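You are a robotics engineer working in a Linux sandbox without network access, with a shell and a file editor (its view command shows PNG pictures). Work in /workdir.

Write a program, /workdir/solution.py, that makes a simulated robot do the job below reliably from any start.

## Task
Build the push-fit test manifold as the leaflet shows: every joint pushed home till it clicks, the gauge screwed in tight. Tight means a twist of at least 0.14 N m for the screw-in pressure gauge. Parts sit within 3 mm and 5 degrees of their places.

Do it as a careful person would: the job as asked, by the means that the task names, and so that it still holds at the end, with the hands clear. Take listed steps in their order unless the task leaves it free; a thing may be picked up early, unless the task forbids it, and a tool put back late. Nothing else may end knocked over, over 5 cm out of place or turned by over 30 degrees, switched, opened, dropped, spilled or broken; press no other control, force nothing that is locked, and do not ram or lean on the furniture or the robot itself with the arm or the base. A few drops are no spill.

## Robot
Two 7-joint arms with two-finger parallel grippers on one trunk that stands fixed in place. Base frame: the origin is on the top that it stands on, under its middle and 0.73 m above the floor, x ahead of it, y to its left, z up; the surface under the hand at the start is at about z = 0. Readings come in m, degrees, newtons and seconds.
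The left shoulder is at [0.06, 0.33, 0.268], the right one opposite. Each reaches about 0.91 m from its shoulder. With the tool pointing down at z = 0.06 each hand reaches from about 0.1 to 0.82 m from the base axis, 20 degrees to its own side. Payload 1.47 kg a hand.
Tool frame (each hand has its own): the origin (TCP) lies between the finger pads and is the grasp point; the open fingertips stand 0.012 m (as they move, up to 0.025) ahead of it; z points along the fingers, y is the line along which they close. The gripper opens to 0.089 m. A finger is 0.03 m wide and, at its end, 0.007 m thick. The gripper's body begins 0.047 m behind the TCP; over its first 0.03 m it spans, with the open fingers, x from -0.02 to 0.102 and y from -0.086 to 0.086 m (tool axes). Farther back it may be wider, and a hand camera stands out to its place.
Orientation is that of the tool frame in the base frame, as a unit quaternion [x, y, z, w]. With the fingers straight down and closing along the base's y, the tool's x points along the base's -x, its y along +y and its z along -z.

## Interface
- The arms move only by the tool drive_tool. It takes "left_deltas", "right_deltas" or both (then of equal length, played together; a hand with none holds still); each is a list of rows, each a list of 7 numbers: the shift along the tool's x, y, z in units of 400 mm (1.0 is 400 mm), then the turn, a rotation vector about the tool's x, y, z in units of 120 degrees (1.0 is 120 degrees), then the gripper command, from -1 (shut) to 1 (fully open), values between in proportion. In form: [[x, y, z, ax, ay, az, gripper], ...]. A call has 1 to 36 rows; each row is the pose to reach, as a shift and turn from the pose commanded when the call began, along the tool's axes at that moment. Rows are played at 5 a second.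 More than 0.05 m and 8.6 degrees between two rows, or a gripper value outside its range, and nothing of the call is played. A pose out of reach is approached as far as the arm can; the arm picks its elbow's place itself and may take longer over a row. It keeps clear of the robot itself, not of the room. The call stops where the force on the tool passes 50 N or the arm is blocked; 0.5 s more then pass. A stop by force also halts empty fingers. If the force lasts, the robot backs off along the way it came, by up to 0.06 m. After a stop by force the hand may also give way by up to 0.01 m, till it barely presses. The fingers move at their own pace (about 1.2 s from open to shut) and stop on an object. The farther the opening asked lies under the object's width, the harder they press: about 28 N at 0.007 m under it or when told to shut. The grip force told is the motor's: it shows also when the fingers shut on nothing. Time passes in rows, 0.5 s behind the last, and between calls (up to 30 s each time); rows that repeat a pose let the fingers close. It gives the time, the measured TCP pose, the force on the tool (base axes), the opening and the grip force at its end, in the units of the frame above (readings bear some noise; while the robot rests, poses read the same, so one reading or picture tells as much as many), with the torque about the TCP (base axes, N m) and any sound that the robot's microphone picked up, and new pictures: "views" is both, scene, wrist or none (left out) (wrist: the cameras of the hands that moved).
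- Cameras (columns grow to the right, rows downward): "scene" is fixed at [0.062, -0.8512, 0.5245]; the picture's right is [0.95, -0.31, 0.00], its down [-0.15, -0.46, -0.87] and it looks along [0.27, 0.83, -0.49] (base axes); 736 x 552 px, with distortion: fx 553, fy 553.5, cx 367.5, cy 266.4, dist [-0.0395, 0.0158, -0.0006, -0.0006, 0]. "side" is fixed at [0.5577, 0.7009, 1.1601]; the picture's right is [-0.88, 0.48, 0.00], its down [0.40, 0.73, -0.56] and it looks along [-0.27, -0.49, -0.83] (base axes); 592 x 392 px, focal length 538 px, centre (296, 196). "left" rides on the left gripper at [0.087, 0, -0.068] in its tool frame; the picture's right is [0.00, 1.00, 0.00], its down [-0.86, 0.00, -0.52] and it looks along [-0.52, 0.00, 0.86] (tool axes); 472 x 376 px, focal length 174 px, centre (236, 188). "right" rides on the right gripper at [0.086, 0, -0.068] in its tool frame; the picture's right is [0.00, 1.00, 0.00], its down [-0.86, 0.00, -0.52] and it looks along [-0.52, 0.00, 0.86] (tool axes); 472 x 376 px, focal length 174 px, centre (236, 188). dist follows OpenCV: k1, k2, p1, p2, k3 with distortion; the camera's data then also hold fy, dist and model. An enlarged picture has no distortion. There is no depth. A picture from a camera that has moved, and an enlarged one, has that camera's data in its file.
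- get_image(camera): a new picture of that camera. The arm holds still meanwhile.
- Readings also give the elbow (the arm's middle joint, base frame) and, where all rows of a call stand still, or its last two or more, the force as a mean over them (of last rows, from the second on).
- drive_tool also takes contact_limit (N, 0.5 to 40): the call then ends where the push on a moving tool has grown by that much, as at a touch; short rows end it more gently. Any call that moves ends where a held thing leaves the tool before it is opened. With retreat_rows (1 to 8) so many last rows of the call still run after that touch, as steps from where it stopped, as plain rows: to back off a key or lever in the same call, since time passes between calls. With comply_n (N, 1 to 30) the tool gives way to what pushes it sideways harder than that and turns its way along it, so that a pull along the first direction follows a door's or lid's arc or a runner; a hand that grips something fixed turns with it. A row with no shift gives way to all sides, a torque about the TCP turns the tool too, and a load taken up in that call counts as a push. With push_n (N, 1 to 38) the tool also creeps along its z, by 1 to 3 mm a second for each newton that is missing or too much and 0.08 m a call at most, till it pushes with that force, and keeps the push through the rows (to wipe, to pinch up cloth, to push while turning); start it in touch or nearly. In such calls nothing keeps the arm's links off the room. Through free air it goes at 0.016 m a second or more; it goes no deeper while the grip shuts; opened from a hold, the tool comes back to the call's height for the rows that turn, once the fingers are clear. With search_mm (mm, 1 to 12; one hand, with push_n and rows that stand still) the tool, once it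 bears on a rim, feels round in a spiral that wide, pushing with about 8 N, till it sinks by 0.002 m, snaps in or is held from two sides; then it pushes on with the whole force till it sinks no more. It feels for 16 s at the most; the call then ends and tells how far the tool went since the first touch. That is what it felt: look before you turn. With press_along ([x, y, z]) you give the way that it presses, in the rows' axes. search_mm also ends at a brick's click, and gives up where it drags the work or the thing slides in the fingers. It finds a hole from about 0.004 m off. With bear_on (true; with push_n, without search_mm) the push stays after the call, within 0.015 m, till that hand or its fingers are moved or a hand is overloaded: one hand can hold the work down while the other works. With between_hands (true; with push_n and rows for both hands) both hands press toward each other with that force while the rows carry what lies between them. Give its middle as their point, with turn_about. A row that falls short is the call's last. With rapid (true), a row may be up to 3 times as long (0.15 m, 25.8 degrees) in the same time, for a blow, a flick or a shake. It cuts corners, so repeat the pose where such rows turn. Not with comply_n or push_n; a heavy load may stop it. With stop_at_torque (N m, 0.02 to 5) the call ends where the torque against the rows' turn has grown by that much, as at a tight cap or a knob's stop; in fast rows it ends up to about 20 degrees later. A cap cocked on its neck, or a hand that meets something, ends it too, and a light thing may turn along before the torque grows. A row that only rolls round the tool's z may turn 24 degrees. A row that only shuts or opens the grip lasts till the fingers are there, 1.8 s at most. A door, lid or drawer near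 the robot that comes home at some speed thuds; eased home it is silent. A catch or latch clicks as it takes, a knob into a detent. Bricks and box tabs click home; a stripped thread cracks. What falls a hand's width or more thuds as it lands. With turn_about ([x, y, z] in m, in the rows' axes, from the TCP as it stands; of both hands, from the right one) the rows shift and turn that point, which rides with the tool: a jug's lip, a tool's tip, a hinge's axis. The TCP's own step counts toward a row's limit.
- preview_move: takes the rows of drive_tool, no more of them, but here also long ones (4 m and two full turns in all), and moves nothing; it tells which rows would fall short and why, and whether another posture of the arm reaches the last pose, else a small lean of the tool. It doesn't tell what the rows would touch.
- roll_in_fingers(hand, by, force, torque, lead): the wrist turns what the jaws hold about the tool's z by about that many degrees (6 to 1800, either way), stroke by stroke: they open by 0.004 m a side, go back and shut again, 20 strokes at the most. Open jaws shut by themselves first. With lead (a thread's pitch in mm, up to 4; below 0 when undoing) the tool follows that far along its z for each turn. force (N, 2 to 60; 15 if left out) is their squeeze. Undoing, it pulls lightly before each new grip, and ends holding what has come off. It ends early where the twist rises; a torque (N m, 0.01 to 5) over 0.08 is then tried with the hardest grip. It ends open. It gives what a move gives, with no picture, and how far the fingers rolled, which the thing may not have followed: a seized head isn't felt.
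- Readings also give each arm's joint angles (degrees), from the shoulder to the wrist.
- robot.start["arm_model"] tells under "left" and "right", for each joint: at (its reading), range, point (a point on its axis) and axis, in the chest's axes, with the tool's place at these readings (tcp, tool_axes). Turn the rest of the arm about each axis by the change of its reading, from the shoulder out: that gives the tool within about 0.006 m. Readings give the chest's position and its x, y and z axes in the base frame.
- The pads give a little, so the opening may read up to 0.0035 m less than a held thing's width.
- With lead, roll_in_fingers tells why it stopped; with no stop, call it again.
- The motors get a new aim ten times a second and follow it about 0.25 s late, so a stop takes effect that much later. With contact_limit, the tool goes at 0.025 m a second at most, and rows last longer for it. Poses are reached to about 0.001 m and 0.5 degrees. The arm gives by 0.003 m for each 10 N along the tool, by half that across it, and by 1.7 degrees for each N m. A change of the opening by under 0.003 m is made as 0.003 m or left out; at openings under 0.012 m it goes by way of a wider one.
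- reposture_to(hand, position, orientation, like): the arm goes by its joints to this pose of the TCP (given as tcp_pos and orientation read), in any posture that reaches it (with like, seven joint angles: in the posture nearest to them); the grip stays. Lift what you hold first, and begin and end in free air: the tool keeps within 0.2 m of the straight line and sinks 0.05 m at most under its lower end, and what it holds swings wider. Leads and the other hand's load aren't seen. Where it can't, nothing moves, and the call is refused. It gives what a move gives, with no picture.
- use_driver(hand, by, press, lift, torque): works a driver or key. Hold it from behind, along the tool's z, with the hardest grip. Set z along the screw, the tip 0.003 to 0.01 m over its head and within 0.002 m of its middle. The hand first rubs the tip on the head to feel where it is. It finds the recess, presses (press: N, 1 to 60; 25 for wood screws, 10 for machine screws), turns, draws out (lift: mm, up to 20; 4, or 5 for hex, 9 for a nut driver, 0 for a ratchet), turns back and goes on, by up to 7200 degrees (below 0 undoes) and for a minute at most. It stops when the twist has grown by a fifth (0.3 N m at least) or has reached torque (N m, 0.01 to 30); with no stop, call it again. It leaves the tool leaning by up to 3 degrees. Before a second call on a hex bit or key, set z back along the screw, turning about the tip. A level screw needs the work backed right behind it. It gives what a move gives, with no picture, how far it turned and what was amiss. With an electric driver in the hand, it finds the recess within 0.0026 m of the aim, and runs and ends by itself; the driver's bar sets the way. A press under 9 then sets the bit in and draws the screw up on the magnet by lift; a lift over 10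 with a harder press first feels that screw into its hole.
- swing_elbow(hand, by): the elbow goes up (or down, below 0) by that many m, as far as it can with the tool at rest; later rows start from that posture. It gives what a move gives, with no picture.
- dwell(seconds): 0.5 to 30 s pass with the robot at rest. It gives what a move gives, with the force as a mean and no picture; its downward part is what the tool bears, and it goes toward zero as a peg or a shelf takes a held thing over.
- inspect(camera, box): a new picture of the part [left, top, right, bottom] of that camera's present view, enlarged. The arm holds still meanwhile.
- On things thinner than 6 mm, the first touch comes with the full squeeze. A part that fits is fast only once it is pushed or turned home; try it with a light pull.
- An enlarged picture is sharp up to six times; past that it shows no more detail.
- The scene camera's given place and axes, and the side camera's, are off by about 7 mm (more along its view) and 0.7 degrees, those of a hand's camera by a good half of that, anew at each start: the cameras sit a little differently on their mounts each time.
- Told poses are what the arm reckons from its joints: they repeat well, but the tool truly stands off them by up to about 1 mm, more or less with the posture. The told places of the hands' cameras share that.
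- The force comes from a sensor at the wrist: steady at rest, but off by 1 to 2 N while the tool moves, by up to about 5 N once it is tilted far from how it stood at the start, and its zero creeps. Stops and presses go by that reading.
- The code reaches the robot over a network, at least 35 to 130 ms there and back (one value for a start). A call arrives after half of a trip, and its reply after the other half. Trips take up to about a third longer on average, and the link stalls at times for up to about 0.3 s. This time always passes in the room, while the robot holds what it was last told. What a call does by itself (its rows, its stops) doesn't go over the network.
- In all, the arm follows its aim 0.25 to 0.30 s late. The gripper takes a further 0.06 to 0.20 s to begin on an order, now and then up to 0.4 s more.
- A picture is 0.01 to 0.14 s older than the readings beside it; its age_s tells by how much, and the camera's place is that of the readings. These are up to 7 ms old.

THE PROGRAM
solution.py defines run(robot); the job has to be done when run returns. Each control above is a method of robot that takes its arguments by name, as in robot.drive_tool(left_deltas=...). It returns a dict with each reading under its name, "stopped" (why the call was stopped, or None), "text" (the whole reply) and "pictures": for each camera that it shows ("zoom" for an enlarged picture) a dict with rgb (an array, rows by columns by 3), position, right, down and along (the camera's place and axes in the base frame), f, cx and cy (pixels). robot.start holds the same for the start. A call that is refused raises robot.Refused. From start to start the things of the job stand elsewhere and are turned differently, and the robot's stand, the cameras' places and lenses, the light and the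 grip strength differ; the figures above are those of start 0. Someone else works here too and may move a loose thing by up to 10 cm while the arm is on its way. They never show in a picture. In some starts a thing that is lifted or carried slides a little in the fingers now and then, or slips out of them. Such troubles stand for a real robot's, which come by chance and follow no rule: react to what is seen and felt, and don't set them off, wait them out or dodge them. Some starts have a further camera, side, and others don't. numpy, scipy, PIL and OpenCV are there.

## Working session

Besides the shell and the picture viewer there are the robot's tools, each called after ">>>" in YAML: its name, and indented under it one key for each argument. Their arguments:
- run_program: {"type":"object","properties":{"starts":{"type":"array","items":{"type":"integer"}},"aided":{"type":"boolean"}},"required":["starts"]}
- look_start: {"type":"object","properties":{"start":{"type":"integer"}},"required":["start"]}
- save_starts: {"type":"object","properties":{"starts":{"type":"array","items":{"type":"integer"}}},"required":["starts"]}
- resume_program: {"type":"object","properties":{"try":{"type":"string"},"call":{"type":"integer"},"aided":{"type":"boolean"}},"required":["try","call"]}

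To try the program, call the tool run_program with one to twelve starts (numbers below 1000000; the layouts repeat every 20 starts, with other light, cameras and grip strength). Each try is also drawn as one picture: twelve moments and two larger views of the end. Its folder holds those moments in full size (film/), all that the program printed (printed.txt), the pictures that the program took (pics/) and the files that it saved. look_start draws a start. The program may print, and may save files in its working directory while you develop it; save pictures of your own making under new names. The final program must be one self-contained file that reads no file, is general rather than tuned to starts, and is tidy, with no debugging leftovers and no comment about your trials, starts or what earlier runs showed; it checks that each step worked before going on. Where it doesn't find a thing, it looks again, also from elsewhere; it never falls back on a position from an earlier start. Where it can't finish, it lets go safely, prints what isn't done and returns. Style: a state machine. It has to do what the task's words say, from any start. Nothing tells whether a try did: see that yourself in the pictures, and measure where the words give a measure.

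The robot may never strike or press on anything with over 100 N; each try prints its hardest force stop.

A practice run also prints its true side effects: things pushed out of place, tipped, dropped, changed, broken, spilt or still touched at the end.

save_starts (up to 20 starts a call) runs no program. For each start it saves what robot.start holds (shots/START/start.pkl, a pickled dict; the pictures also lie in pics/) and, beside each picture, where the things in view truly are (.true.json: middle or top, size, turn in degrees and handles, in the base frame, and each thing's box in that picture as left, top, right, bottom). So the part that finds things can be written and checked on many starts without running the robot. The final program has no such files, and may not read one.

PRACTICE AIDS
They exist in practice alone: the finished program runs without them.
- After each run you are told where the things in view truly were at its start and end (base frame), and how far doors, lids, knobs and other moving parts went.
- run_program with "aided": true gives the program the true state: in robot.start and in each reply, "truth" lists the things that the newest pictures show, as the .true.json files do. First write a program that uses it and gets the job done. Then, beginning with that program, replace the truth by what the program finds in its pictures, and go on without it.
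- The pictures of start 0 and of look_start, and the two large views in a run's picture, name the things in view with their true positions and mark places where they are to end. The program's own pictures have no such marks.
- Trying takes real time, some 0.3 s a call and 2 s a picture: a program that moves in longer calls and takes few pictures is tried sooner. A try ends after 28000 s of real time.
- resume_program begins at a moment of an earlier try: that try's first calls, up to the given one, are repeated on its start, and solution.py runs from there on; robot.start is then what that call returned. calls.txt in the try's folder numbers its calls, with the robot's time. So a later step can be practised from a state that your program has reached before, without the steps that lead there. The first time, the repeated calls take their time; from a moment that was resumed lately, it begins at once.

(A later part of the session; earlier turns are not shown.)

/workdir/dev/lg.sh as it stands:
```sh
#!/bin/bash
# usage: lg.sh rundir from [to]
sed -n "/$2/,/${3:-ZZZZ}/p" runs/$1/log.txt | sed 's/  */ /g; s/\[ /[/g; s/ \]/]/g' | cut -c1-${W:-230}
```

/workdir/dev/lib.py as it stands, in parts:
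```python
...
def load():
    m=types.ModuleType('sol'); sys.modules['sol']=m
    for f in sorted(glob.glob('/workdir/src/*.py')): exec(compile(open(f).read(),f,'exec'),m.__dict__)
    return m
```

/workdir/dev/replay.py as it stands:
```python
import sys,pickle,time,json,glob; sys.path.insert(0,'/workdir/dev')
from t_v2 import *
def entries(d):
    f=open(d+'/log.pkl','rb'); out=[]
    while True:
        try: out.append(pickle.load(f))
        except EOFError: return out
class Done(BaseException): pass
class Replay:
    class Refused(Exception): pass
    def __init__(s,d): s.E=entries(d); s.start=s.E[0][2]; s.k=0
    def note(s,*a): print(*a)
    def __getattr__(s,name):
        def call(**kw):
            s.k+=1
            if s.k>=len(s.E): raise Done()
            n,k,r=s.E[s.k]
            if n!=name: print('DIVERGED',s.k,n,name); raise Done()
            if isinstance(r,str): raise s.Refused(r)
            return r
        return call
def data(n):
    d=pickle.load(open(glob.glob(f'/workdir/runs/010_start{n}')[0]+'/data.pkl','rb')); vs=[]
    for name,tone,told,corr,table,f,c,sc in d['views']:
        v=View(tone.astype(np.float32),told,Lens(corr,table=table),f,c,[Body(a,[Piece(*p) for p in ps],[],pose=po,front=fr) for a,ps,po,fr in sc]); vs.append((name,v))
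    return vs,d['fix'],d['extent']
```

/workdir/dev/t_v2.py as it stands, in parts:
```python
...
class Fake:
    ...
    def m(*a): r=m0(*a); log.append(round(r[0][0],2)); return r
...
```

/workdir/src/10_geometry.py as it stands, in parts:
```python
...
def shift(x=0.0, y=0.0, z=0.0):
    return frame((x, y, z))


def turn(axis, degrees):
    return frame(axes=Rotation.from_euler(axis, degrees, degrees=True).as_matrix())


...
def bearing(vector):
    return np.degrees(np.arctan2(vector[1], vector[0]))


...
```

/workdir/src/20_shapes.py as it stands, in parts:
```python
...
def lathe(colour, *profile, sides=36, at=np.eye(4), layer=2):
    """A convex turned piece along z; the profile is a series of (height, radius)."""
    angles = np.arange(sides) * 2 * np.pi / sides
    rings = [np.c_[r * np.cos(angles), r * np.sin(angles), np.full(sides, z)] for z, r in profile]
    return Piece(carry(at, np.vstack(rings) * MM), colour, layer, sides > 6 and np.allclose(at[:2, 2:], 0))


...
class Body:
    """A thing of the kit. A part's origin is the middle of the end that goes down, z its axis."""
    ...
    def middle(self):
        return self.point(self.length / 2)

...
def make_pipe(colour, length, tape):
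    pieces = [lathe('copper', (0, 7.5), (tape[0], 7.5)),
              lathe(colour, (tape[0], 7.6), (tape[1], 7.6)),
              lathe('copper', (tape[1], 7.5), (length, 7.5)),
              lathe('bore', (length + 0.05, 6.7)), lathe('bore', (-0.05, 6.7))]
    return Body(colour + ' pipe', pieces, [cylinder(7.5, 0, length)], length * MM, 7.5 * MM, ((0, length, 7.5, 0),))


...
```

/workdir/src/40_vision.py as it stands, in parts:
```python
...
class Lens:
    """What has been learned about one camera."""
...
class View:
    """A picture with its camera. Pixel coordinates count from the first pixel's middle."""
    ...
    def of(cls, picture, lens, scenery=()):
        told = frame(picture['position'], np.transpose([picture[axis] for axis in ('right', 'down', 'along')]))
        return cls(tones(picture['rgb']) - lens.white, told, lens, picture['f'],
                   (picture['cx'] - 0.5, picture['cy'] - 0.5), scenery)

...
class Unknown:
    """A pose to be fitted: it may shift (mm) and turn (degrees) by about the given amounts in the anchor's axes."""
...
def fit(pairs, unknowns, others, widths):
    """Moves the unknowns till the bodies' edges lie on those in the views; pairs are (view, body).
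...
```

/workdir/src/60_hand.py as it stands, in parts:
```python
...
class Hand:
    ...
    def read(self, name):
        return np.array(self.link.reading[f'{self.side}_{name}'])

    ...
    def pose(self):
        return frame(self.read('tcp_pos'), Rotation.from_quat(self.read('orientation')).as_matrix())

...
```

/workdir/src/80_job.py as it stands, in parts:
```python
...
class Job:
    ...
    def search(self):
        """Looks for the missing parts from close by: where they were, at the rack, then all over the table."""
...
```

```bash
cd /workdir && for s in 62 61; do echo S$s; grep -n "heard\|^== push\|^== press" runs/025_start$s/log.txt | sed 's/  */ /g; s/\[ /[/g' | sed -E 's/T \[[^]]*\]//' | cut -c1-170 | head -24; done; W=150 dev/lg.sh 025_start62 '^528 ' '^560 ' | grep -v "fit" | head -40
```

```text
S62
174:== push red pipe call 118
307:== push red pipe call 198
312:201 drive r 1 t 306.2 [274. -8.7 105.4] F [0. -0.5 14.1]  w 0.0143 27.3 ['heard: snap']
375:== push blue pipe call 231
384:236 drive r 1 t 357.6 [264.3 94.2 102.8] F [-2.8 -5.9 18. ]  w 0.0149 28.4 ['heard: snap']
449:== push green pipe call 268
456:272 drive r 1 t 413.0 [269.3 -92.6 120.4] F [-3.3 -2.7 16.1]  w 0.0149 27.5 ['heard: snap']
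521:== push gauge fitting call 304
532:310 drive l 1 t 466.8 [272.5 11.5 172.7] F [-1.6 3.3 25.3]  w 0.0267 27.3 ['heard: snap']
684:== push relief valve call 387
689:390 drive r 1 t 698.8 [281.2 -95. 151.5] F [0.3 0.2 10.9]  w 0.0248 27.9 ['heard: snap']
758:== push shut-off valve call 423
765:427 drive r 1 t 755.5 [281.7 93. 124.6] F [0. -0.2 12.3]  w 0.0257 28.3 ['heard: snap']
873:== push yellow pipe call 492
902:== press yellow pipe call 508
933:== press yellow pipe call 534
963:== press yellow pipe call 559
993:== press yellow pipe call 584
1023:== press yellow pipe call 609
1053:== press yellow pipe call 634
1083:== press yellow pipe call 659
1113:== press yellow pipe call 684
1148:== press yellow pipe call 714
1179:== press yellow pipe call 740
S61
86:== push red pipe call 70
97:76 drive l 1 t 123.2 [314.8 -0.6 152.2] F [-4.4 4.4 18.9]  w 0.0147 27.5 ['heard: snap']
162:== push blue pipe call 108
171:113 drive r 1 t 179.5 [314.8 94.6 103.2] F [-2.7 -4.1 15.8]  w 0.0143 27.7 ['heard: snap']
242:== push green pipe call 148
249:152 drive r 1 t 238.8 [316.5 -91.8 122.6] F [-4.8 -3.6 16.4]  w 0.0143 28.6 ['heard: snap']
313:== push gauge fitting call 183
324:189 drive r 1 t 291.2 [325. -10. 171.3] F [-0.5 -2.5 23.4]  w 0.0268 27.7 ['heard: snap']
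456:== push relief valve call 256
463:260 drive l 1 t 502.6 [332.7 -91.5 149. ] F [-0.3 0.5 11.6]  w 0.0253 27.6 ['heard: snap']
664:== push shut-off valve call 374
669:377 drive l 1 t 710.2 [332.3 103.1 125.6] F [-2.3 0.8 12. ]  w 0.0255 27.4 ['heard: snap']
781:== push yellow pipe call 446
788:450 drive l 1 t 830.5 [331.6 110.6 209.9] F [-1.2 0.9 18.2]  w 0.0147 27.9 ['heard: snap']
851:== push stop end call 480
862:486 drive l 1 t 879.8 [318. 93.4 226.6] F [-1. 1.8 14.9]  w 0.0264 28.3 ['heard: snap']
528 drive r 6 t 902.3 [266.5 98.4 245.5] F [-0.5 -1. 3.6] T [0.05 0.04 0.] w 0.0 22.7 
529 drive r 5 t 904.0 [266.2 98.2 279.7] F [0.3 -0.5 1.1] T [0.07 0.02 -0.01] w 0.0 22.7 
530 drive r 2 t 905.1 [264.6 94. 304.9] F [0.4 -0.6 1.2] T [0.09 0.03 -0.01] w 0.0 22.9 
!! setback the yellow pipe did not click
== recover yellow pipe call 530
531 drive l 1 t 906.0 [220. 519.9 429.8] F [0.1 0. 0.8] T [0. 0. 0.] w 0.0384 0.0 
== check yellow pipe call 531
532 repos r 0 t 908.7 [335.2 95.2 324.4] F [0.8 -0.6 1.5] T [0.07 -0.04 -0.06] w 0.0 22.8 [44 27 1 67 26 111 48] 
533 drive r 1 t 910.2 [335.1 94.1 323.6] F [0.7 -0.4 1.4] T [0.05 -0.08 -0.04] w 0.04 0.0 
== press yellow pipe call 534
535 drive r 1 t 912.3 [335.1 94.1 323.6] F [0.7 -0.4 1.5] T [0.06 -0.08 -0.04] w 0.0 22.7 
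536 repos r 0 t 913.9 [265.1 94.8 305.6] F [0.2 0. 1.3] T [0. 0. 0.] w 0.0 23.1 [58 -2 6 106 0 75 49] 
537 drive r 1 t 914.8 [265.1 94.8 305.4] F [0.3 -0.1 1.1] T [0.02 0.02 -0.01] w 0.0 22.9 
538 drive r 4 t 916.3 [264.8 94.9 265.2] F [0.2 -0.4 1.1] T [0.06 0. -0.01] w 0.0 22.7 
539 drive r 13 {'contact_limit': 5} t 919.6 [264.7 95.2 245.4] F [0.3 -0.5 1.9] T [0.05 0.03 0.] w 0.0 22.6 stopped in row 13 (right hand): the force 
540 drive r 1 t 920.5 [264.6 95.1 245.4] F [0.1 -1. 4.7] T [0.04 0.03 -0.01] w 0.0 22.8 
541 drive r 1 t 921.5 [264.4 95.3 245.4] F [0.4 -1.3 7.] T [-0.01 0.06 -0.02] w 0.0 22.5 
542 drive r 1 t 922.4 [265. 95.4 245.3] F [-0.2 -1.5 9.9] T [0.04 0.08 -0.01] w 0.0 22.6 
543 drive r 1 t 923.2 [265.2 95.8 245.4] F [0.1 -2. 12.8] T [0.02 0.07 0.] w 0.0 23.1 
544 drive r 1 t 924.1 [265.4 95.9 245.4] F [-0.3 -2.1 15.5] T [0.01 0.07 0.] w 0.0 22.7 
545 drive r 1 t 925.0 [265.8 96.5 245.] F [-0.7 -2.3 18.4] T [-0.01 0.06 0.] w 0.0 22.2 
546 drive r 1 t 925.9 [265.7 96.6 245.] F [-0.3 -2.5 20.9] T [-0.01 0.06 0.] w 0.0 22.7 
547 drive r 1 t 926.8 [265.8 96.9 245.] F [-0.7 -2.4 23.3] T [-0.01 0.06 -0.01] w 0.0 21.5 
548 drive r 1 t 927.6 [266.2 97.3 245.] F [-1.1 -2.9 26.2] T [-0.05 0.07 -0.01] w 0.0 22.2 
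549 drive r 1 t 928.5 [265.9 96.9 245.] F [-0.3 -2.4 27.3] T [-0.04 0.08 0.] w 0.0 22.3 
550 drive r 1 t 929.4 [266.5 97.5 244.9] F [-0.8 -3. 31.8] T [-0.13 0.09 0.01] w 0.0 22.2 
551 drive r 1 t 930.2 [266.6 97.6 244.9] F [-1. -3.4 33.4] T [-0.12 0.1 0.] w 0.0 22.5 
552 drive r 1 t 931.1 [266.5 97.4 244.9] F [-0.5 -2.9 35.5] T [-0.11 0.07 0.] w 0.0 21.6 
553 drive r 1 t 932.0 [266.5 97.5 244.9] F [-0.5 -3.3 38.5] T [-0.14 0.08 0.01] w 0.0 22.4 
554 drive r 6 t 933.9 [266.8 97.2 245.5] F [-0.2 -0.3 1.9] T [0.01 0.02 -0.01] w 0.0 22.6 
555 drive r 5 t 935.6 [266.4 97.3 279.3] F [0.1 -0.4 0.9] T [0.06 -0.01 -0.01] w 0.0 23.1 
556 drive r 2 t 936.7 [264.6 94. 305.1] F [0.1 -0.5 0.9] T [0.08 -0.01 -0.01] w 0.0 22.4 
!! setback the yellow pipe did not click
== recover yellow pipe call 556
== check yellow pipe call 556
557 repos r 0 t 939.0 [335.5 94.1 324.1] F [0.8 -0.7 1.6] T [0.07 -0.06 -0.05] w 0.0 22.7 [43 27 2 68 25 110 48] 
558 drive r 1 t 940.5 [335.2 94.4 324.] F [0.6 -0.7 1.3] T [0.09 -0.07 -0.07] w 0.04 0.0 
== press yellow pipe call 559
560 drive r 1 t 942.5 [335.3 94.4 323.9] F [0.6 -0.7 1.3] T [0.09 -0.07 -0.07] w 0.0 22.6 
```

```bash
cd /workdir && for s in 61 62 64 67; do echo S$s; sed -n '/== approach yellow/,/== carry yellow/p' runs/025_start$s/log.txt | grep "fit.*yellow\|== grip" | sed 's/  */ /g' | cut -c1-150 | tail -6 | head -4; done; python - <<'E'
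import cv2,numpy as np,re
ims=[]
for s in (61,62,64):
    t=open(f'/workdir/runs/025_start{s}/log.txt').read(); i=t.index('== grip yellow'); n=int(re.search(r'fit (\d+) yellow',t[i:])[1])
    ims.append(cv2.imread(f'/workdir/runs/025_start{s}/fit{n:03d}a.jpg'))
cv2.imwrite('/workdir/view/a.png',np.hstack(ims))
E
```

```text
S61
 fit 101 yellow pipe support 0.78 moved [-1.6 -0.2 -1.6] [ 0.1 -0.7 -0.1] at [398.8 396.5 5.9] lean 89.3
== grip yellow pipe call 422 pitch 75 [22. 0. 48.] cost 1.42 left
 fit 102 yellow pipe support 0.71 moved [0.8 0.2 1. ] [ 0.1 -0.4 0. ] at [399.6 396.8 6.9] lean 88.9
 fit 102 yellow pipe support 0.76 moved [0.8 0.2 1. ] [ 0.1 -0.4 0. ] at [399.6 396.8 6.9] lean 88.9
S62
 fit 117 yellow pipe support 0.81 moved [-0.2 -0.3 -1. ] [ 1.1 -0.9 0.1] at [163.9 145.8 2.9] lean 81.4
== grip yellow pipe call 471 pitch -60 [-23. 0. 49.] cost 0.84 right
 fit 118 yellow pipe support 0.80 moved [-0.4 -0.6 1. ] [-3.8 2.9 0.1] at [163.6 145.2 4. ] lean 86.1
 fit 118 yellow pipe support 0.79 moved [-0.4 -0.6 1. ] [-3.8 2.9 0.1] at [163.6 145.2 4. ] lean 86.1
S64
 fit 79 yellow pipe support 0.81 moved [ 0.1 -0.6 -2.2] [ 1.1 0.6 -0. ] at [460. 257.1 5.7] lean 91.7
== grip yellow pipe call 339 pitch -45 [-23. 0. 49.] cost 1.00 left
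 fit 80 yellow pipe support 0.82 moved [-0.1 0.5 2.3] [-2.1 -1.6 0.1] at [459.9 257.6 8. ] lean 94.3
 fit 80 yellow pipe support 0.77 moved [-0.1 0.5 2.3] [-2.1 -1.6 0.1] at [459.9 257.6 8. ] lean 94.3
S67
 fit 149 yellow pipe support 0.78 moved [ 0.4 0.2 -1. ] [ 0.2 -0.2 0.1] at [ 453.1 -554.9 4.3] lean 86.7
== grip yellow pipe call 476 pitch -45 [-23. 0. 49.] cost 0.54 right
 fit 150 yellow pipe support 0.80 moved [-0.3 -0.2 -0.4] [ 1.7 -2.1 -0.1] at [ 452.8 -555.2 3.9] lean 84.1
 fit 150 yellow pipe support 0.76 moved [-0.3 -0.2 -0.4] [ 1.7 -2.1 -0.1] at [ 452.8 -555.2 3.9] lean 84.1
```

View /workdir/view/a.png

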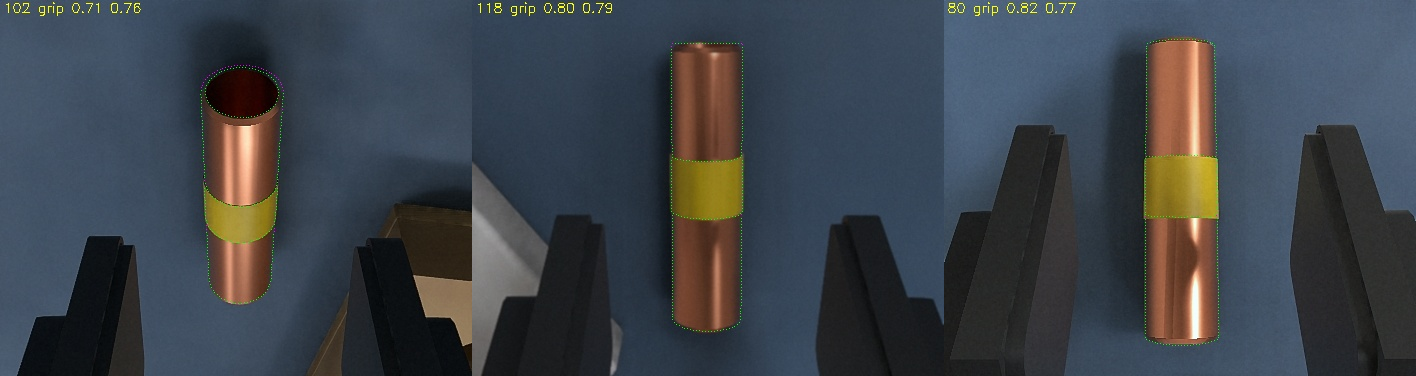

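```bash
cd /workdir && for s in 61 64; do W=130 dev/lg.sh 025_start$s '== push yellow' '== release' | sed -E 's/T \[[^]]*\]//'; done; ls runs/025_start62/film; grep -il "leaflet" view/* 2>/dev/null | head; ls view | head -50
```

```text
== push yellow pipe call 446
447 drive l 6 {'contact_limit': 15} t 827.9 [331. 111. 211.7] F [-0.5 0.9 5.3]  w 0.0147 28.4 
 end-mouth [0.4 -0.1 -18.1] aimed [0. 0. -20.] lean 0.3
448 drive l 1 t 828.7 [331.3 110.8 211.5] F [-0.7 1.1 8.8]  w 0.0147 28.2 
 end-mouth [0.5 -0.3 -18.3] aimed [-0. 0.1 -22.] lean 0.4
449 drive l 1 t 829.6 [331.9 110.3 210.8] F [-1.1 1.5 14.4]  w 0.0147 27.4 
 end-mouth [1. -1. -18.9] aimed [-0.1 0.2 -24.] lean 0.6
450 drive l 1 t 830.5 [331.6 110.6 209.9] F [-1.2 0.9 18.2]  w 0.0147 27.9 ['heard: snap']
 end-mouth [0.6 -0.8 -19.7] aimed [-0.2 0.3 -26.] lean 0.9
451 drive l 2 t 831.5 [331.6 110.5 209.9] F [-0.7 0.8 1.]  w 0.0147 27.7 
 end-mouth [0.7 -0.9 -19.8] aimed [0.6 -0.8 -19.7] lean 0.8
== release yellow pipe call 451
== push yellow pipe call 366
367 drive l 6 {'contact_limit': 15} t 643.4 [234.6 93.8 215.9] F [-2.5 -1. 5.2]  w 0.015 28.1 
 end-mouth [0.1 -0.3 -17.6] aimed [-0. 0. -20.] lean 0.2
368 drive l 1 t 644.1 [235.4 93.3 215.6] F [-2.8 -1.1 10.1]  w 0.015 27.9 
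 end-mouth [0.7 -0.8 -17.8] aimed [-0. 0.1 -22.] lean 0.3
369 drive l 1 t 644.9 [235.8 93.4 214.5] F [-2.9 -0.6 12.5]  w 0.015 28.1 ['heard: snap']
 end-mouth [1. -0.7 -18.9] aimed [-0.1 0.2 -24.] lean 0.4
370 drive l 2 t 645.9 [235.6 93.5 214.5] F [-2.2 -1.5 -0.1]  w 0.015 27.4 
 end-mouth [0.8 -0.6 -18.9] aimed [1. -0.7 -18.9] lean 0.4
== release yellow pipe call 370
00_0s.png
01_52s.png
02_94s.png
03_147s.png
04_210s.png
05_294s.png
06_372s.png
07_520s.png
08_803s.png
09_988s.png
10_1158s.png
11_1287s.png
a.png
b.png
scenes0.png
scenes1.png
scenes2.png
scenes3.png
```

```bash
cd /workdir && python - <<'E'
import cv2,numpy as np,re,sys,pickle
sys.path.insert(0,'dev')
from replay import entries
ims=[]
for s in (62,64,67):
    t=open(f'/workdir/runs/025_start{s}/log.txt').read(); i=t.rindex('== grip yellow'); n=int(re.search(r'call (\d+)',t[i:])[1])
    E=entries(f'runs/025_start{s}')
    for k in (n,n+2):
        assert E[k][0]=='inspect',E[k][0]
        im=E[k][2]['pictures']['zoom']['rgb'][:,166:306,::-1]
        ims.append(cv2.resize(np.ascontiguousarray(im),None,fx=2,fy=2,interpolation=cv2.INTER_CUBIC))
cv2.imwrite('/workdir/view/a.png',np.hstack(ims))
E
```

```text
(no output)
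```

View /workdir/view/a.png

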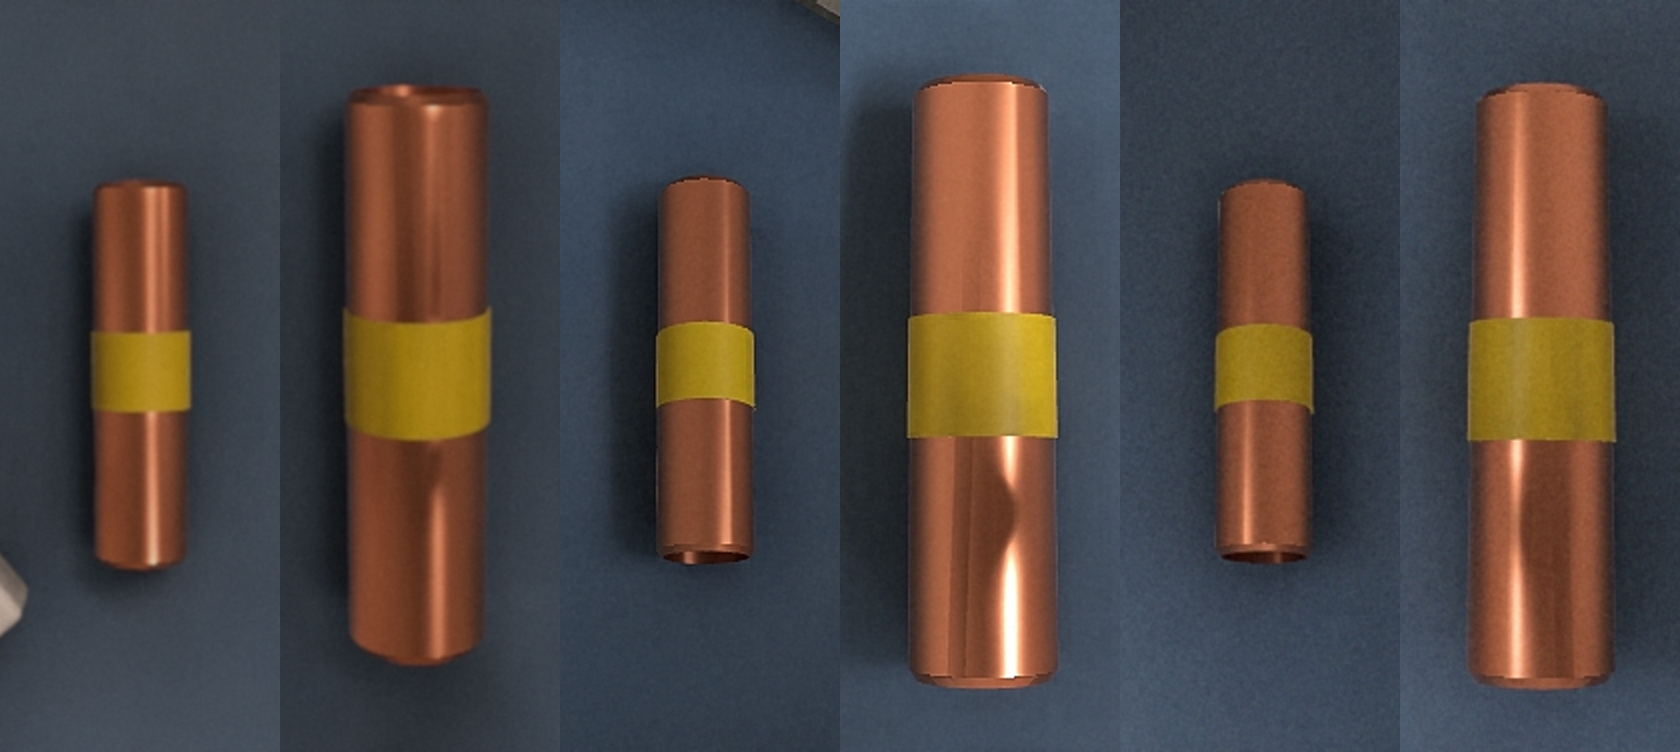

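```bash
cd /workdir && ls runs | tr '\n' ' '; ls *.png 2>/dev/null; for d in runs/00[2-4]*; do echo $d $(ls $d/pics | wc -l) $(ls $d | head -20 | tr '\n' ' '); done
```

```text
002_start14 003_start14 004_start2 005_start0 006_start0 007_start0 008_start0 009_start20 009_start31 009_start32 009_start38 010_start43 010_start46 010_start47 010_start49 010_start51 010_start52 010_start54 010_start58 011_start46 011_start47 012_start46 012_start47 013_start100 013_start101 013_start102 013_start103 013_start104 013_start105 013_start106 013_start107 013_start108 013_start109 014_start60 014_start61 014_start62 014_start63 014_start64 014_start65 015_start68 015_start70 015_start71 015_start72 015_start73 015_start75 015_start76 015_start77 015_start79 016_start77 017_start60 017_start62 017_start64 017_start69 017_start70 018_start62 019_start62 020_start62 021_start62 022_start62 023_start61 023_start62 023_start64 023_start67 024_start64 025_start61 025_start62 025_start64 025_start67 025_start69 025_start72 runs/002_start14 34 calls.txt film film.png pics printed.txt solution.py
runs/003_start14 18 calls.txt film film.png p11.png p12.png p7.png p8.png pics printed.txt solution.py
runs/004_start2 8 pics
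```

```bash
cd /workdir && python - <<'E'
import cv2,numpy as np,glob
fs=sorted(glob.glob('runs/003_start14/pics/*.png'))+sorted(glob.glob('runs/002_start14/pics/*.png'))
ims=[cv2.putText(cv2.resize(cv2.imread(f),(236,188)),f[5:8]+f.split('/')[-1][:8],(2,14),0,.5,(0,255,255),1) for f in fs]
while len(ims)%7: ims.append(ims[0]*0)
cv2.imwrite('view/a.png',np.vstack([np.hstack(ims[i:i+7]) for i in range(0,len(ims),7)]))
E
```

```text
(no output)
```

View /workdir/view/a.png

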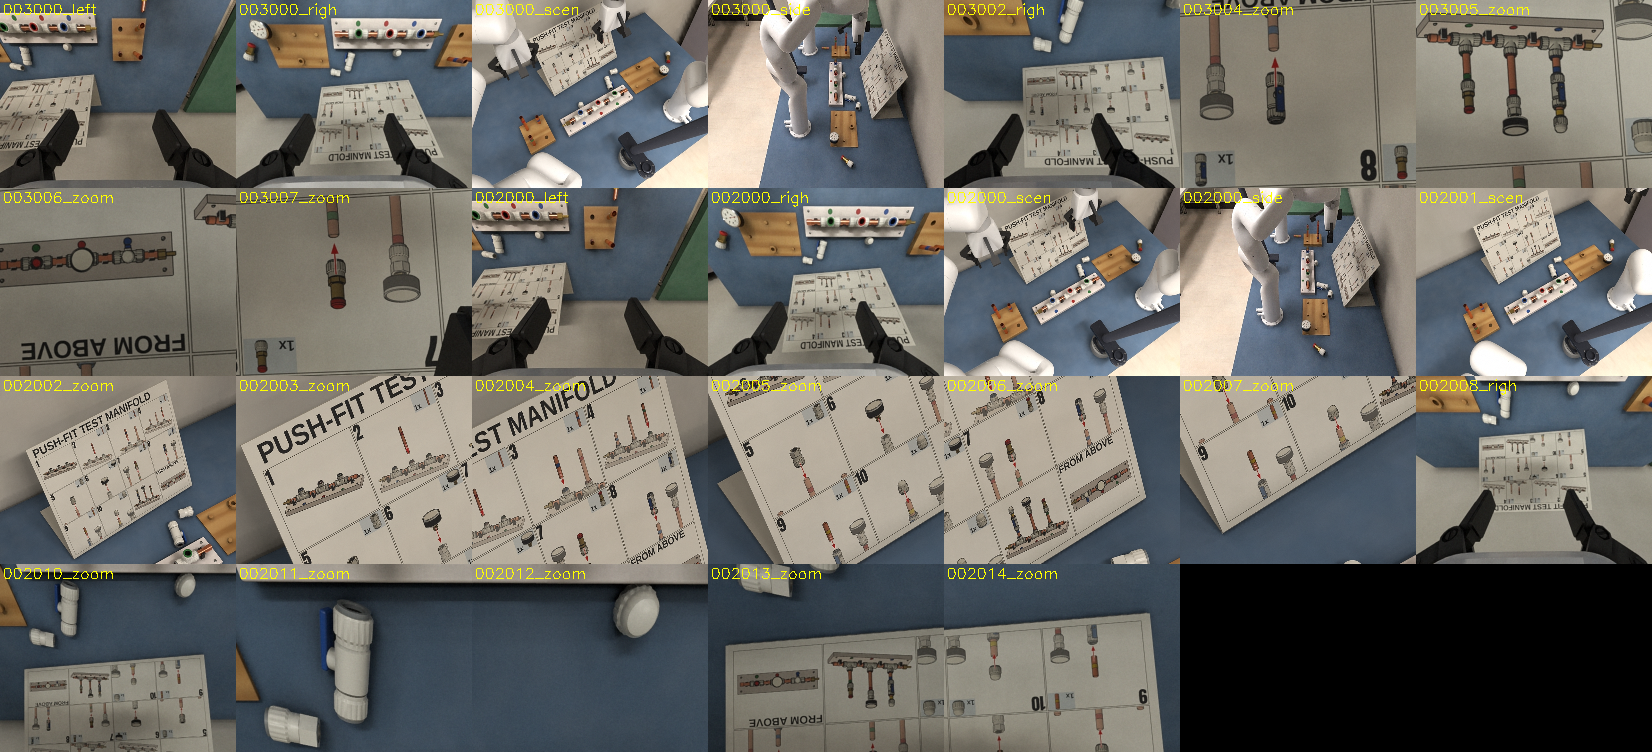

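```bash
cd /workdir && cat > dev/t29.py <<'E'
from replay import *
import re
TR={61:(.428,.401),62:(.183,.168),64:(.445,.281),67:None}
for s in (61,62,64,67):
    d=f'runs/025_start{s}'; t=open(d+'/log.txt').read(); i=t.rindex('== grip yellow'); m=re.search(r'call (\d+).*(left|right)',t[i:]); n=int(m[1])
    E=entries(d); snap=pickle.load(open(f'{d}/snap{n}_grip.pkl','rb')); lens=Lens(**snap['hands'][m[2]=='left'][1])
    for k in (n,n+2):
        v=View.of(E[k][2]['pictures']['zoom'],lens); p=make_pipe('yellow',60,(24,36)); P=snap['bodies']['yellow pipe'][0]; p.pose=P
        mid=p.middle(); h=bearing(P[:3,2]); p.pose=shift(mid[0],mid[1],.0075)@turn('z',h)@turn('y',90)@shift(z=-.03)
        out=[]
        for name,pcs in (('tape',p.pieces[1:2]),('all',[lathe('copper',(0,6.6),(1,7.5),(59,7.5),(60,6.6))])):
            b=Body('x',pcs,[],.06,.0075,pose=p.pose)
            sup=fit([(v,b)],[Unknown(b,'pose',(4,4,.01),(.01,.01,8),shift(*p.middle())@turn('z',h))],[],(2,1,.5,.3))[0]
            out.append(((b.middle()-p.middle())@p.pose[:3,2]*1000,sup))
        print(s,k,np.round(out,2).tolist(),'tape offset %.2f'%(out[0][0]-out[1][0]))
E
python dev/t29.py; cat shots/2/pics/*scene.true.json | head -c 1500
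```

```text
61 422 [[1.32, 0.64], [0.57, 0.71]] tape offset 0.75
61 424 [[0.86, 0.65], [0.03, 0.67]] tape offset 0.84
62 471 [[-0.87, 0.82], [-0.08, 0.77]] tape offset -0.79
62 473 [[-1.23, 0.66], [-0.27, 0.75]] tape offset -0.96
64 339 [[1.2, 0.68], [0.37, 0.76]] tape offset 0.83
64 341 [[1.1, 0.82], [0.24, 0.78]] tape offset 0.86
67 476 [[-0.85, 0.69], [0.09, 0.76]] tape offset -0.94
67 478 [[-1.27, 0.82], [-0.42, 0.77]] tape offset -0.85
{"time_s": 0.0, "things": [{"name": "red-taped copper pipe", "centre": [0.345, 0.335, 0.07], "size": [0.015, 0.015, 0.13], "yaw": -90.0, "tilt": 0, "foot_top_z": [0.005, 0.135], "box": [144, 371, 177, 428]}, {"name": "blue-taped copper pipe", "centre": [0.345, 0.275, 0.043], "size": [0.015, 0.015, 0.075], "yaw": -90.0, "tilt": 0, "foot_top_z": [0.005, 0.08], "box": [198, 373, 217, 406]}, {"name": "green-taped copper pipe", "centre": [0.265, 0.335, 0.055], "size": [0.015, 0.015, 0.1], "yaw": -90.0, "tilt": 0, "foot_top_z": [0.005, 0.105], "box": [175, 434, 202, 476]}, {"name": "push-fit gauge fitting", "centre": [0.353, -0.096, 0.013], "size": [0.027, 0.027, 0.041], "yaw": 163.0, "tilt": 95, "foot_top_z": [-0.002, 0.029], "box": [419, 269, 444, 300]}, {"name": "screw-in pressure gauge", "centre": [0.369, -0.359, 0.027], "size": [0.05, 0.05, 0.043], "yaw": 166.0, "tilt": 0, "foot_top_z": [0.005, 0.048], "box": [540, 186, 573, 217]}, {"name": "push-fit relief valve", "centre": [0.425, -0.417, 0.012], "size": [0.027, 0.027, 0.068], "yaw": 54.0, "tilt": 92, "foot_top_z": [-0.007, 0.031], "box": [548, 164, 564, 187]}, {"name": "push-fit shut-off valve", "centre": [0.376, 0.026, 0.011], "size": [0.027, 0.037, 0.074], "yaw": -177.0, "tilt": 90, "foot_top_z": [-0.007, 0.03], "box": [329, 289, 379, 329]}, {"name": "yellow-taped copper pipe", "centre":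 [0.183, 0.168, 0.008], "size": [0.015, 0.015, 0.06], "yaw": 142.0, "tilt": 90, "foot_top_z": [0.0, 0.015], "box": [317, 451, 365, 467]},
```

```bash
cd /workdir && W=175 dev/lg.sh 025_start62 '== approach red' '== approach blue' | grep -v "in_tool\|resembl\|repos\|^[0-9]* drive . 1 t.*0\.[0-9] $" | sed -E 's/T \[[^]]*\]//' | head -120
```

```text
== approach red pipe call 39
 fit 4 red pipe support 0.73 moved [0.4 -0.6 -0.] [-0.1 0. 0.6] at [343.9 334.5 4.9] lean 0.1
 fit 5 red pipe support 0.74 moved [-0.2 -0.6 -0.] [-0.1 0. 0.5] at [343.9 334.5 4.9] lean 0.1
== grip red pipe call 43 pitch -15 [-6. 0. 99.] cost 1.25 left
44 drive l 5 t 77.1 [350. 334.4 138.7] F [-0.2 0.5 0.4]  w 0.0347 0.0 
 fit 6 red pipe support 0.72 moved [-0.2 -0. -0.1] [-0. -0. 0.3] at [343.7 334.4 4.7] lean 0.1
 fit 6 red pipe support 0.75 moved [-0.2 -0. -0.1] [-0. -0. 0.3] at [343.7 334.4 4.7] lean 0.1
47 drive l 10 {'contact_limit': 6} t 81.0 [350. 334.3 103.7] F [-0.1 0.3 0.3]  w 0.0347 0.1 
48 drive l 1 t 82.5 [350. 334.3 103.7] F [0. 0.6 0.4]  w 0.0149 27.8 
49 drive l 6 t 84.4 [350. 334.2 139.1] F [-0.5 0.4 -0.4]  w 0.0149 27.2 
50 drive l 4 t 86.0 [366.6 334.7 201.8] F [-0.2 0.5 0.2]  w 0.0 18.9 stopped in row 4 (left hand): the held thing left the tool; the commanded pose is now 
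!! setback the lift was stopped
== recover red pipe call 50
== search red pipe call 51
 fit 7 red pipe support 0.57 moved [-0.4 0.7 0.1] [-0.1 -0. -0.2] at [350.8 343.7 0.1] lean 0.1
== approach red pipe call 60
 fit 8 red pipe support 0.52 moved [1.4 -2.5 0.1] [-0. 0. -0.4] at [355.4 351.1 0.2] lean 0.1
 fit 9 red pipe support 0.50 moved [0.9 -0.6 0.1] [-0. 0. -0.3] at [355. 352.7 0.2] lean 0.1
 fit 10 red pipe support 0.50 moved [0.7 -0.8 0.1] [-0. -0. -0.1] at [354.3 351.6 0.3] lean 0.2
 fit 11 red pipe support 0.57 moved [-0. 2.8 0.2] [-0. 0. -0.6] at [352.8 356.1 0.4] lean 0.1
== grip red pipe call 70 pitch -15 [-6. 0. 99.] cost 0.81 right
71 drive r 5 t 121.9 [356. 346.4 133.9] F [0.2 0. 0.6]  w 0.0347 0.1 
 fit 12 red pipe support 0.45 moved [0.5 -1.6 0.4] [-0. -0.1 1.1] at [354.8 350.1 0.7] lean 0.2
 fit 12 red pipe support 0.50 moved [0.5 -1.6 0.4] [-0. -0.1 1.1] at [354.8 350.1 0.7] lean 0.2
74 drive r 10 {'contact_limit': 6} t 126.3 [357.2 345.4 106.3] F [0. -0.3 1.8]  w 0.0347 0.1 stopped in row 10 (right hand): the force on the tool changed by
!! setback the right hand was stopped short: stopped in row 10 (right hand): the force on the tool changed by as much as was asked; the commanded pose now lies on the row's li
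== recover red pipe call 74
75 drive r 5 t 128.0 [356.6 344.6 134.3] F [0.1 -0.3 0.1]  w 0.0347 0.1 
76 drive r 4 t 130.2 [359.2 328.3 196.8] F [0.4 0. 0.5]  w 0.0347 0.0 
== approach red pipe call 77
 fit 13 red pipe support 0.56 moved [0.5 0.1 0.2] [-0. 0. -1.1] at [353.1 355. 0.9] lean 0.2
 fit 14 red pipe support 0.56 moved [0.6 0.6 0.2] [-0. 0. -1.3] at [353.2 355. 0.9] lean 0.2
 fit 15 red pipe support 0.56 moved [0.3 2. 0.2] [-0. -0. 0.3] at [353.7 353.5 1.] lean 0.2
 fit 16 red pipe support 0.56 moved [0.5 1.1 0.2] [0. -0. 0.3] at [353.7 353.6 1.] lean 0.2
== grip red pipe call 83 pitch -15 [-6. 0. 99.] cost 0.81 right
84 drive r 5 t 142.4 [355.2 348.2 135.] F [0.3 -0.2 0.2]  w 0.0347 0.1 
 fit 17 red pipe support 0.41 moved [0.2 -0.8 0.5] [-0.1 -0. 0.3] at [353.9 352.8 1.5] lean 0.3
 fit 17 red pipe support 0.57 moved [0.2 -0.8 0.5] [-0.1 -0. 0.3] at [353.9 352.8 1.5] lean 0.3
87 drive r 10 {'contact_limit': 6} t 146.7 [355.5 348.1 107.] F [0.1 0.2 1.4]  w 0.0347 0.0 stopped in row 10 (right hand): the force on the tool changed by a
!! setback the right hand was stopped short: stopped in row 10 (right hand): the force on the tool changed by as much as was asked; the commanded pose now lies on the row's li
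== recover red pipe call 87
88 drive r 5 t 148.4 [355.1 347.4 135.2] F [0.3 -0.1 0.2]  w 0.0347 0.1 
89 drive r 4 t 150.0 [359.8 330.6 197.8] F [0.3 -0.2 0.9]  w 0.0347 0.1 
== approach red pipe call 89
 fit 18 red pipe support 0.54 moved [1.1 -3.2 0.1] [-0.1 0. -0.7] at [355.3 348.7 1.6] lean 0.4
 fit 19 red pipe support 0.53 moved [1. -2.9 0.1] [-0.1 0. -0.9] at [355.2 348.8 1.6] lean 0.4
 fit 20 red pipe support 0.58 moved [0. 1. 0.2] [-0. 0. -0.4] at [353.5 353.7 1.8] lean 0.4
 fit 21 red pipe support 0.56 moved [0.3 0.9 0.2] [-0. 0. -0.5] at [353.5 353.7 1.8] lean 0.4
 fit 22 red pipe support 0.57 moved [0.6 0.5 0.2] [-0. 0. -0.6] at [353.9 352.4 2.] lean 0.4
 fit 23 red pipe support 0.58 moved [0.7 0.4 0.2] [0. 0. -0.1] at [353.9 352.5 2.] lean 0.4
== grip red pipe call 98 pitch -15 [-6. 0. 99.] cost 0.81 right
99 drive r 5 t 165.6 [355.2 347.6 136.] F [0.1 -0.1 0.4]  w 0.0347 0.1 
 fit 24 red pipe support 0.42 moved [0.3 -0.5 0.3] [-0. -0.1 4.6] at [354.1 351.9 2.3] lean 0.5
 fit 24 red pipe support 0.57 moved [0.3 -0.5 0.3] [-0. -0.1 4.6] at [354.1 351.9 2.3] lean 0.5
102 drive r 10 {'contact_limit': 6} t 169.6 [356. 347.8 106.5] F [0.1 -0.3 6.2]  w 0.0347 0.1 
103 drive r 1 t 171.1 [355.8 347.6 106.5] F [-0.1 -0.6 5.8]  w 0.0149 28.2 
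104 drive r 5 t 172.8 [355.3 346.7 131.5] F [0. 0. 0.3]  w 0.0149 28.0 
105 drive r 4 t 174.2 [359.8 330.5 198.8] F [0. -0.3 -0.5]  w 0.0143 27.8 
 fit 25 red pipe support 0.44 moved [-1.2 -4.4 -0.7] [-2. 0.2 -14.3] at [357.5 330.3 93.9] lean 2.5
 fit 26 red pipe support 0.44 moved [-0.5 -5.9 0.8] [-0.7 0. -2.8] at [358.3 328.8 95.4] lean 1.3
== carry red pipe call 106
108 drive r 1 t 178.2 [268.6 -1.6 191.6] F [0.4 -0.1 0.2]  w 0.0143 27.5 
 fit 27 red pipe support 0.54 moved [1.1 -0.2 -0.4] [-0.1 -0.3 1.1] at [265.2 -0.6 86.4] lean 0.3
 fit 28 red pipe support 0.54 moved [3.4 -0.9 2.6] [-0.1 -0.4 -0.1] at [267.4 -1.2 89.4] lean 0.4
== align red pipe call 111
 fit 29 red pipe support 0.74 moved [-2. 1.1 -2.3] [0.5 1.8 1.6] at [263.1 0.5 84.1] lean 1.5
 fit 29 manifold support 0.66 moved [-0.3 0.3 0.1] [0. 0. 0.] at [264.1 -0. 0.1] lean 0.0
 fit 29 red pipe support 0.33 moved [-2. 1.1 -2.3] [0.5 1.8 1.6] at [263.1 0.5 84.1] lean 1.5
 fit 29 manifold support 0.63 moved [-0.3 0.3 0.1] [0. 0. 0.] at [264.1 -0. 0.1] lean 0.0
114 drive r 2 t 185.0 [266.6 -1.6 188.2] F [0.3 0. 0.3]  w 0.0143 28.0 
 end-mouth [-0.7 -0.3 8.4] aimed [0. 0. 8.] lean 0.2
 fit 30 red pipe support 0.73 moved [0.1 -0. 0.7] [0. 0.1 -0.] at [263.5 -0.3 81.2] lean 0.3
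 fit 30 manifold support 0.66 moved [-0.4 0.4 0.4] [0. 0. 0.] at [264. 0.1 0.4] lean 0.0
 fit 30 red pipe support 0.34 moved [0.1 -0. 0.7] [0. 0.1 -0.] at [263.5 -0.3 81.2] lean 0.3
 fit 30 manifold support 0.64 moved [-0.4 0.4 0.4] [0. 0. 0.] at [264. 0.1 0.4] lean 0.0
== seat red pipe call 116
117 drive r 2 t 187.1 [266.9 -1.5 182.] F [0.2 0. 0.3]  w 0.0143 27.6 
 end-mouth [-0.2 -0.3 2.7] aimed [0. 0. 3.] lean 0.3
118 drive r 13 {'contact_limit': 9} t 190.4 [266.4 -1.4 170.4] F [0.1 0. 0.1]  w 0.0143 27.9 
 end-mouth [-0.7 -0.2 -8.9] aimed [0. 0. -9.] lean 0.3
== push red pipe call 118
119 drive r 6 {'contact_limit': 15} t 192.3 [266.8 -1.4 159.4] F [0.2 -0.1 0.4]  w 0.0143 27.8 
 end-mouth [-0.3 -0.2 -19.9] aimed [0. 0. -20.] lean 0.3
120 drive r 1 t 193.2 [266.9 -1.2 158.8] F [-0.4 -0.7 4.1]  w 0.0143 28.1 
 end-mouth [-0. -0.2 -20.6] aimed [0. -0. -22.] lean 0.2
121 drive r 1 t 194.1 [267.2 -0.9 158.8] F [-1.3 -1.2 6.5]  w 0.0143 27.8 
 end-mouth [0. 0.1 -20.5] aimed [-0.1 -0.1 -24.] lean 0.3
122 drive r 1 t 194.9 [267.1 -1. 158.8] F [-1.5 -1.5 10.3]  w 0.0143 27.7 
 end-mouth [0.2 0.2 -20.6] aimed [-0.3 -0.3 -26.] lean 0.1
123 drive r 1 t 195.8 [267.3 -0.8 158.8] F [-2.5 -2.2 14.7]  w 0.0143 28.0 
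 end-mouth [0.4 0.2 -20.6] aimed [-0.6 -0.5 -28.] lean 0.2
124 drive r 1 t 196.7 [267.3 -0.5 158.8] F [-3.8 -3.5 19.]  w 0.0143 28.0 
 end-mouth [0.3 0.2 -20.6] aimed [-1. -0.9 -30.] lean 0.3
125 drive r 1 t 197.6 [267.2 -0.6 158.7] F [-3.7 -3.2 22.1]  w 0.0143 27.4 
 end-mouth [0.5 0.3 -20.7] aimed [-1.6 -1.4 -32.] lean 0.2
126 drive r 1 t 198.5 [267.1 -0.4 158.7] F [-3.6 -3.8 25.7]  w 0.0143 28.0 
 end-mouth [0.8 0.4 -20.7] aimed [-2.2 -1.9 -34.] lean 0.3
127 drive r 1 t 199.4 [267.2 -0.5 158.7] F [-4.6 -3.6 29.5]  w 0.0143 28.0 
 end-mouth [0.7 0.6 -20.7] aimed [-2.7 -2.4 -36.] lean 0.1
128 drive r 1 t 200.3 [267.2 -0.4 158.6] F [-4.7 -4.3 33.1]  w 0.0143 28.0 
 end-mouth [1.2 0.6 -20.8] aimed [-3.4 -3. -38.] lean 0.3
129 drive r 1 t 201.2 [267.1 -0.5 158.6] F [-4.6 -4. 36.1]  w 0.0149 28.2 
 end-mouth [1.3 0.9 -20.8] aimed [-4.2 -3.6 -40.] lean 0.5
130 drive r 1 t 202.1 [267. -0.4 158.3] F [-4.1 -4.7 39.1]  w 0.0149 27.0 
 end-mouth [1.6 0.7 -21.1] aimed [-4.9 -4.2 -42.] lean 0.7
131 drive r 5 t 203.8 [267.3 -0.5 158.4] F [0.2 -0.1 0.8]  w 0.0143 27.9 
 end-mouth [2. 1. -21.] aimed [1.6 0.7 -21.1] lean 0.7
== release red pipe call 131
133 drive r 4 t 206.5 [279.3 -6. 207.1] F [-0.1 0.2 0.6]  w 0.0273 0.0 
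== check red pipe call 133
 fit 31 red pipe support 0.19 moved [0.1 -0.5 0.8] [1.3 0.1 0.1] at [262. -0.2 64.8] lean 1.3
 fit 31 manifold support 0.61 moved [0. 0. 0.] [0. 0. 0.] at [264.4 -0.3 0.] lean 0.0
 fit 32 red pipe support 0.26 moved [-2. -0.5 3.5] [0.5 1.4 -0.2] at [261. -3.3 59.5] lean 1.4
 fit 32 manifold support 0.79 moved [0. 0. 0.] [0. 0. 0.] at [264.4 -0.3 0.] lean 0.0
 fit 33 red pipe support 0.15 moved [-0. 0.5 -0.1] [-0. 0.4 -0.] at [262.5 2. 63.9] lean 0.4
 fit 33 manifold support 0.64 moved [0. 0. 0.] [0. 0. 0.] at [264.4 -0.3 0.] lean 0.0
!! setback the red pipe is not in its joint
== recover red pipe call 144
== search red pipe call 146
 fit 34 red pipe support 0.81 moved [0.2 -5.8 11.8] [2.1 10.1 3.4] at [296.2 -3.7 19.3] lean 100.3
```

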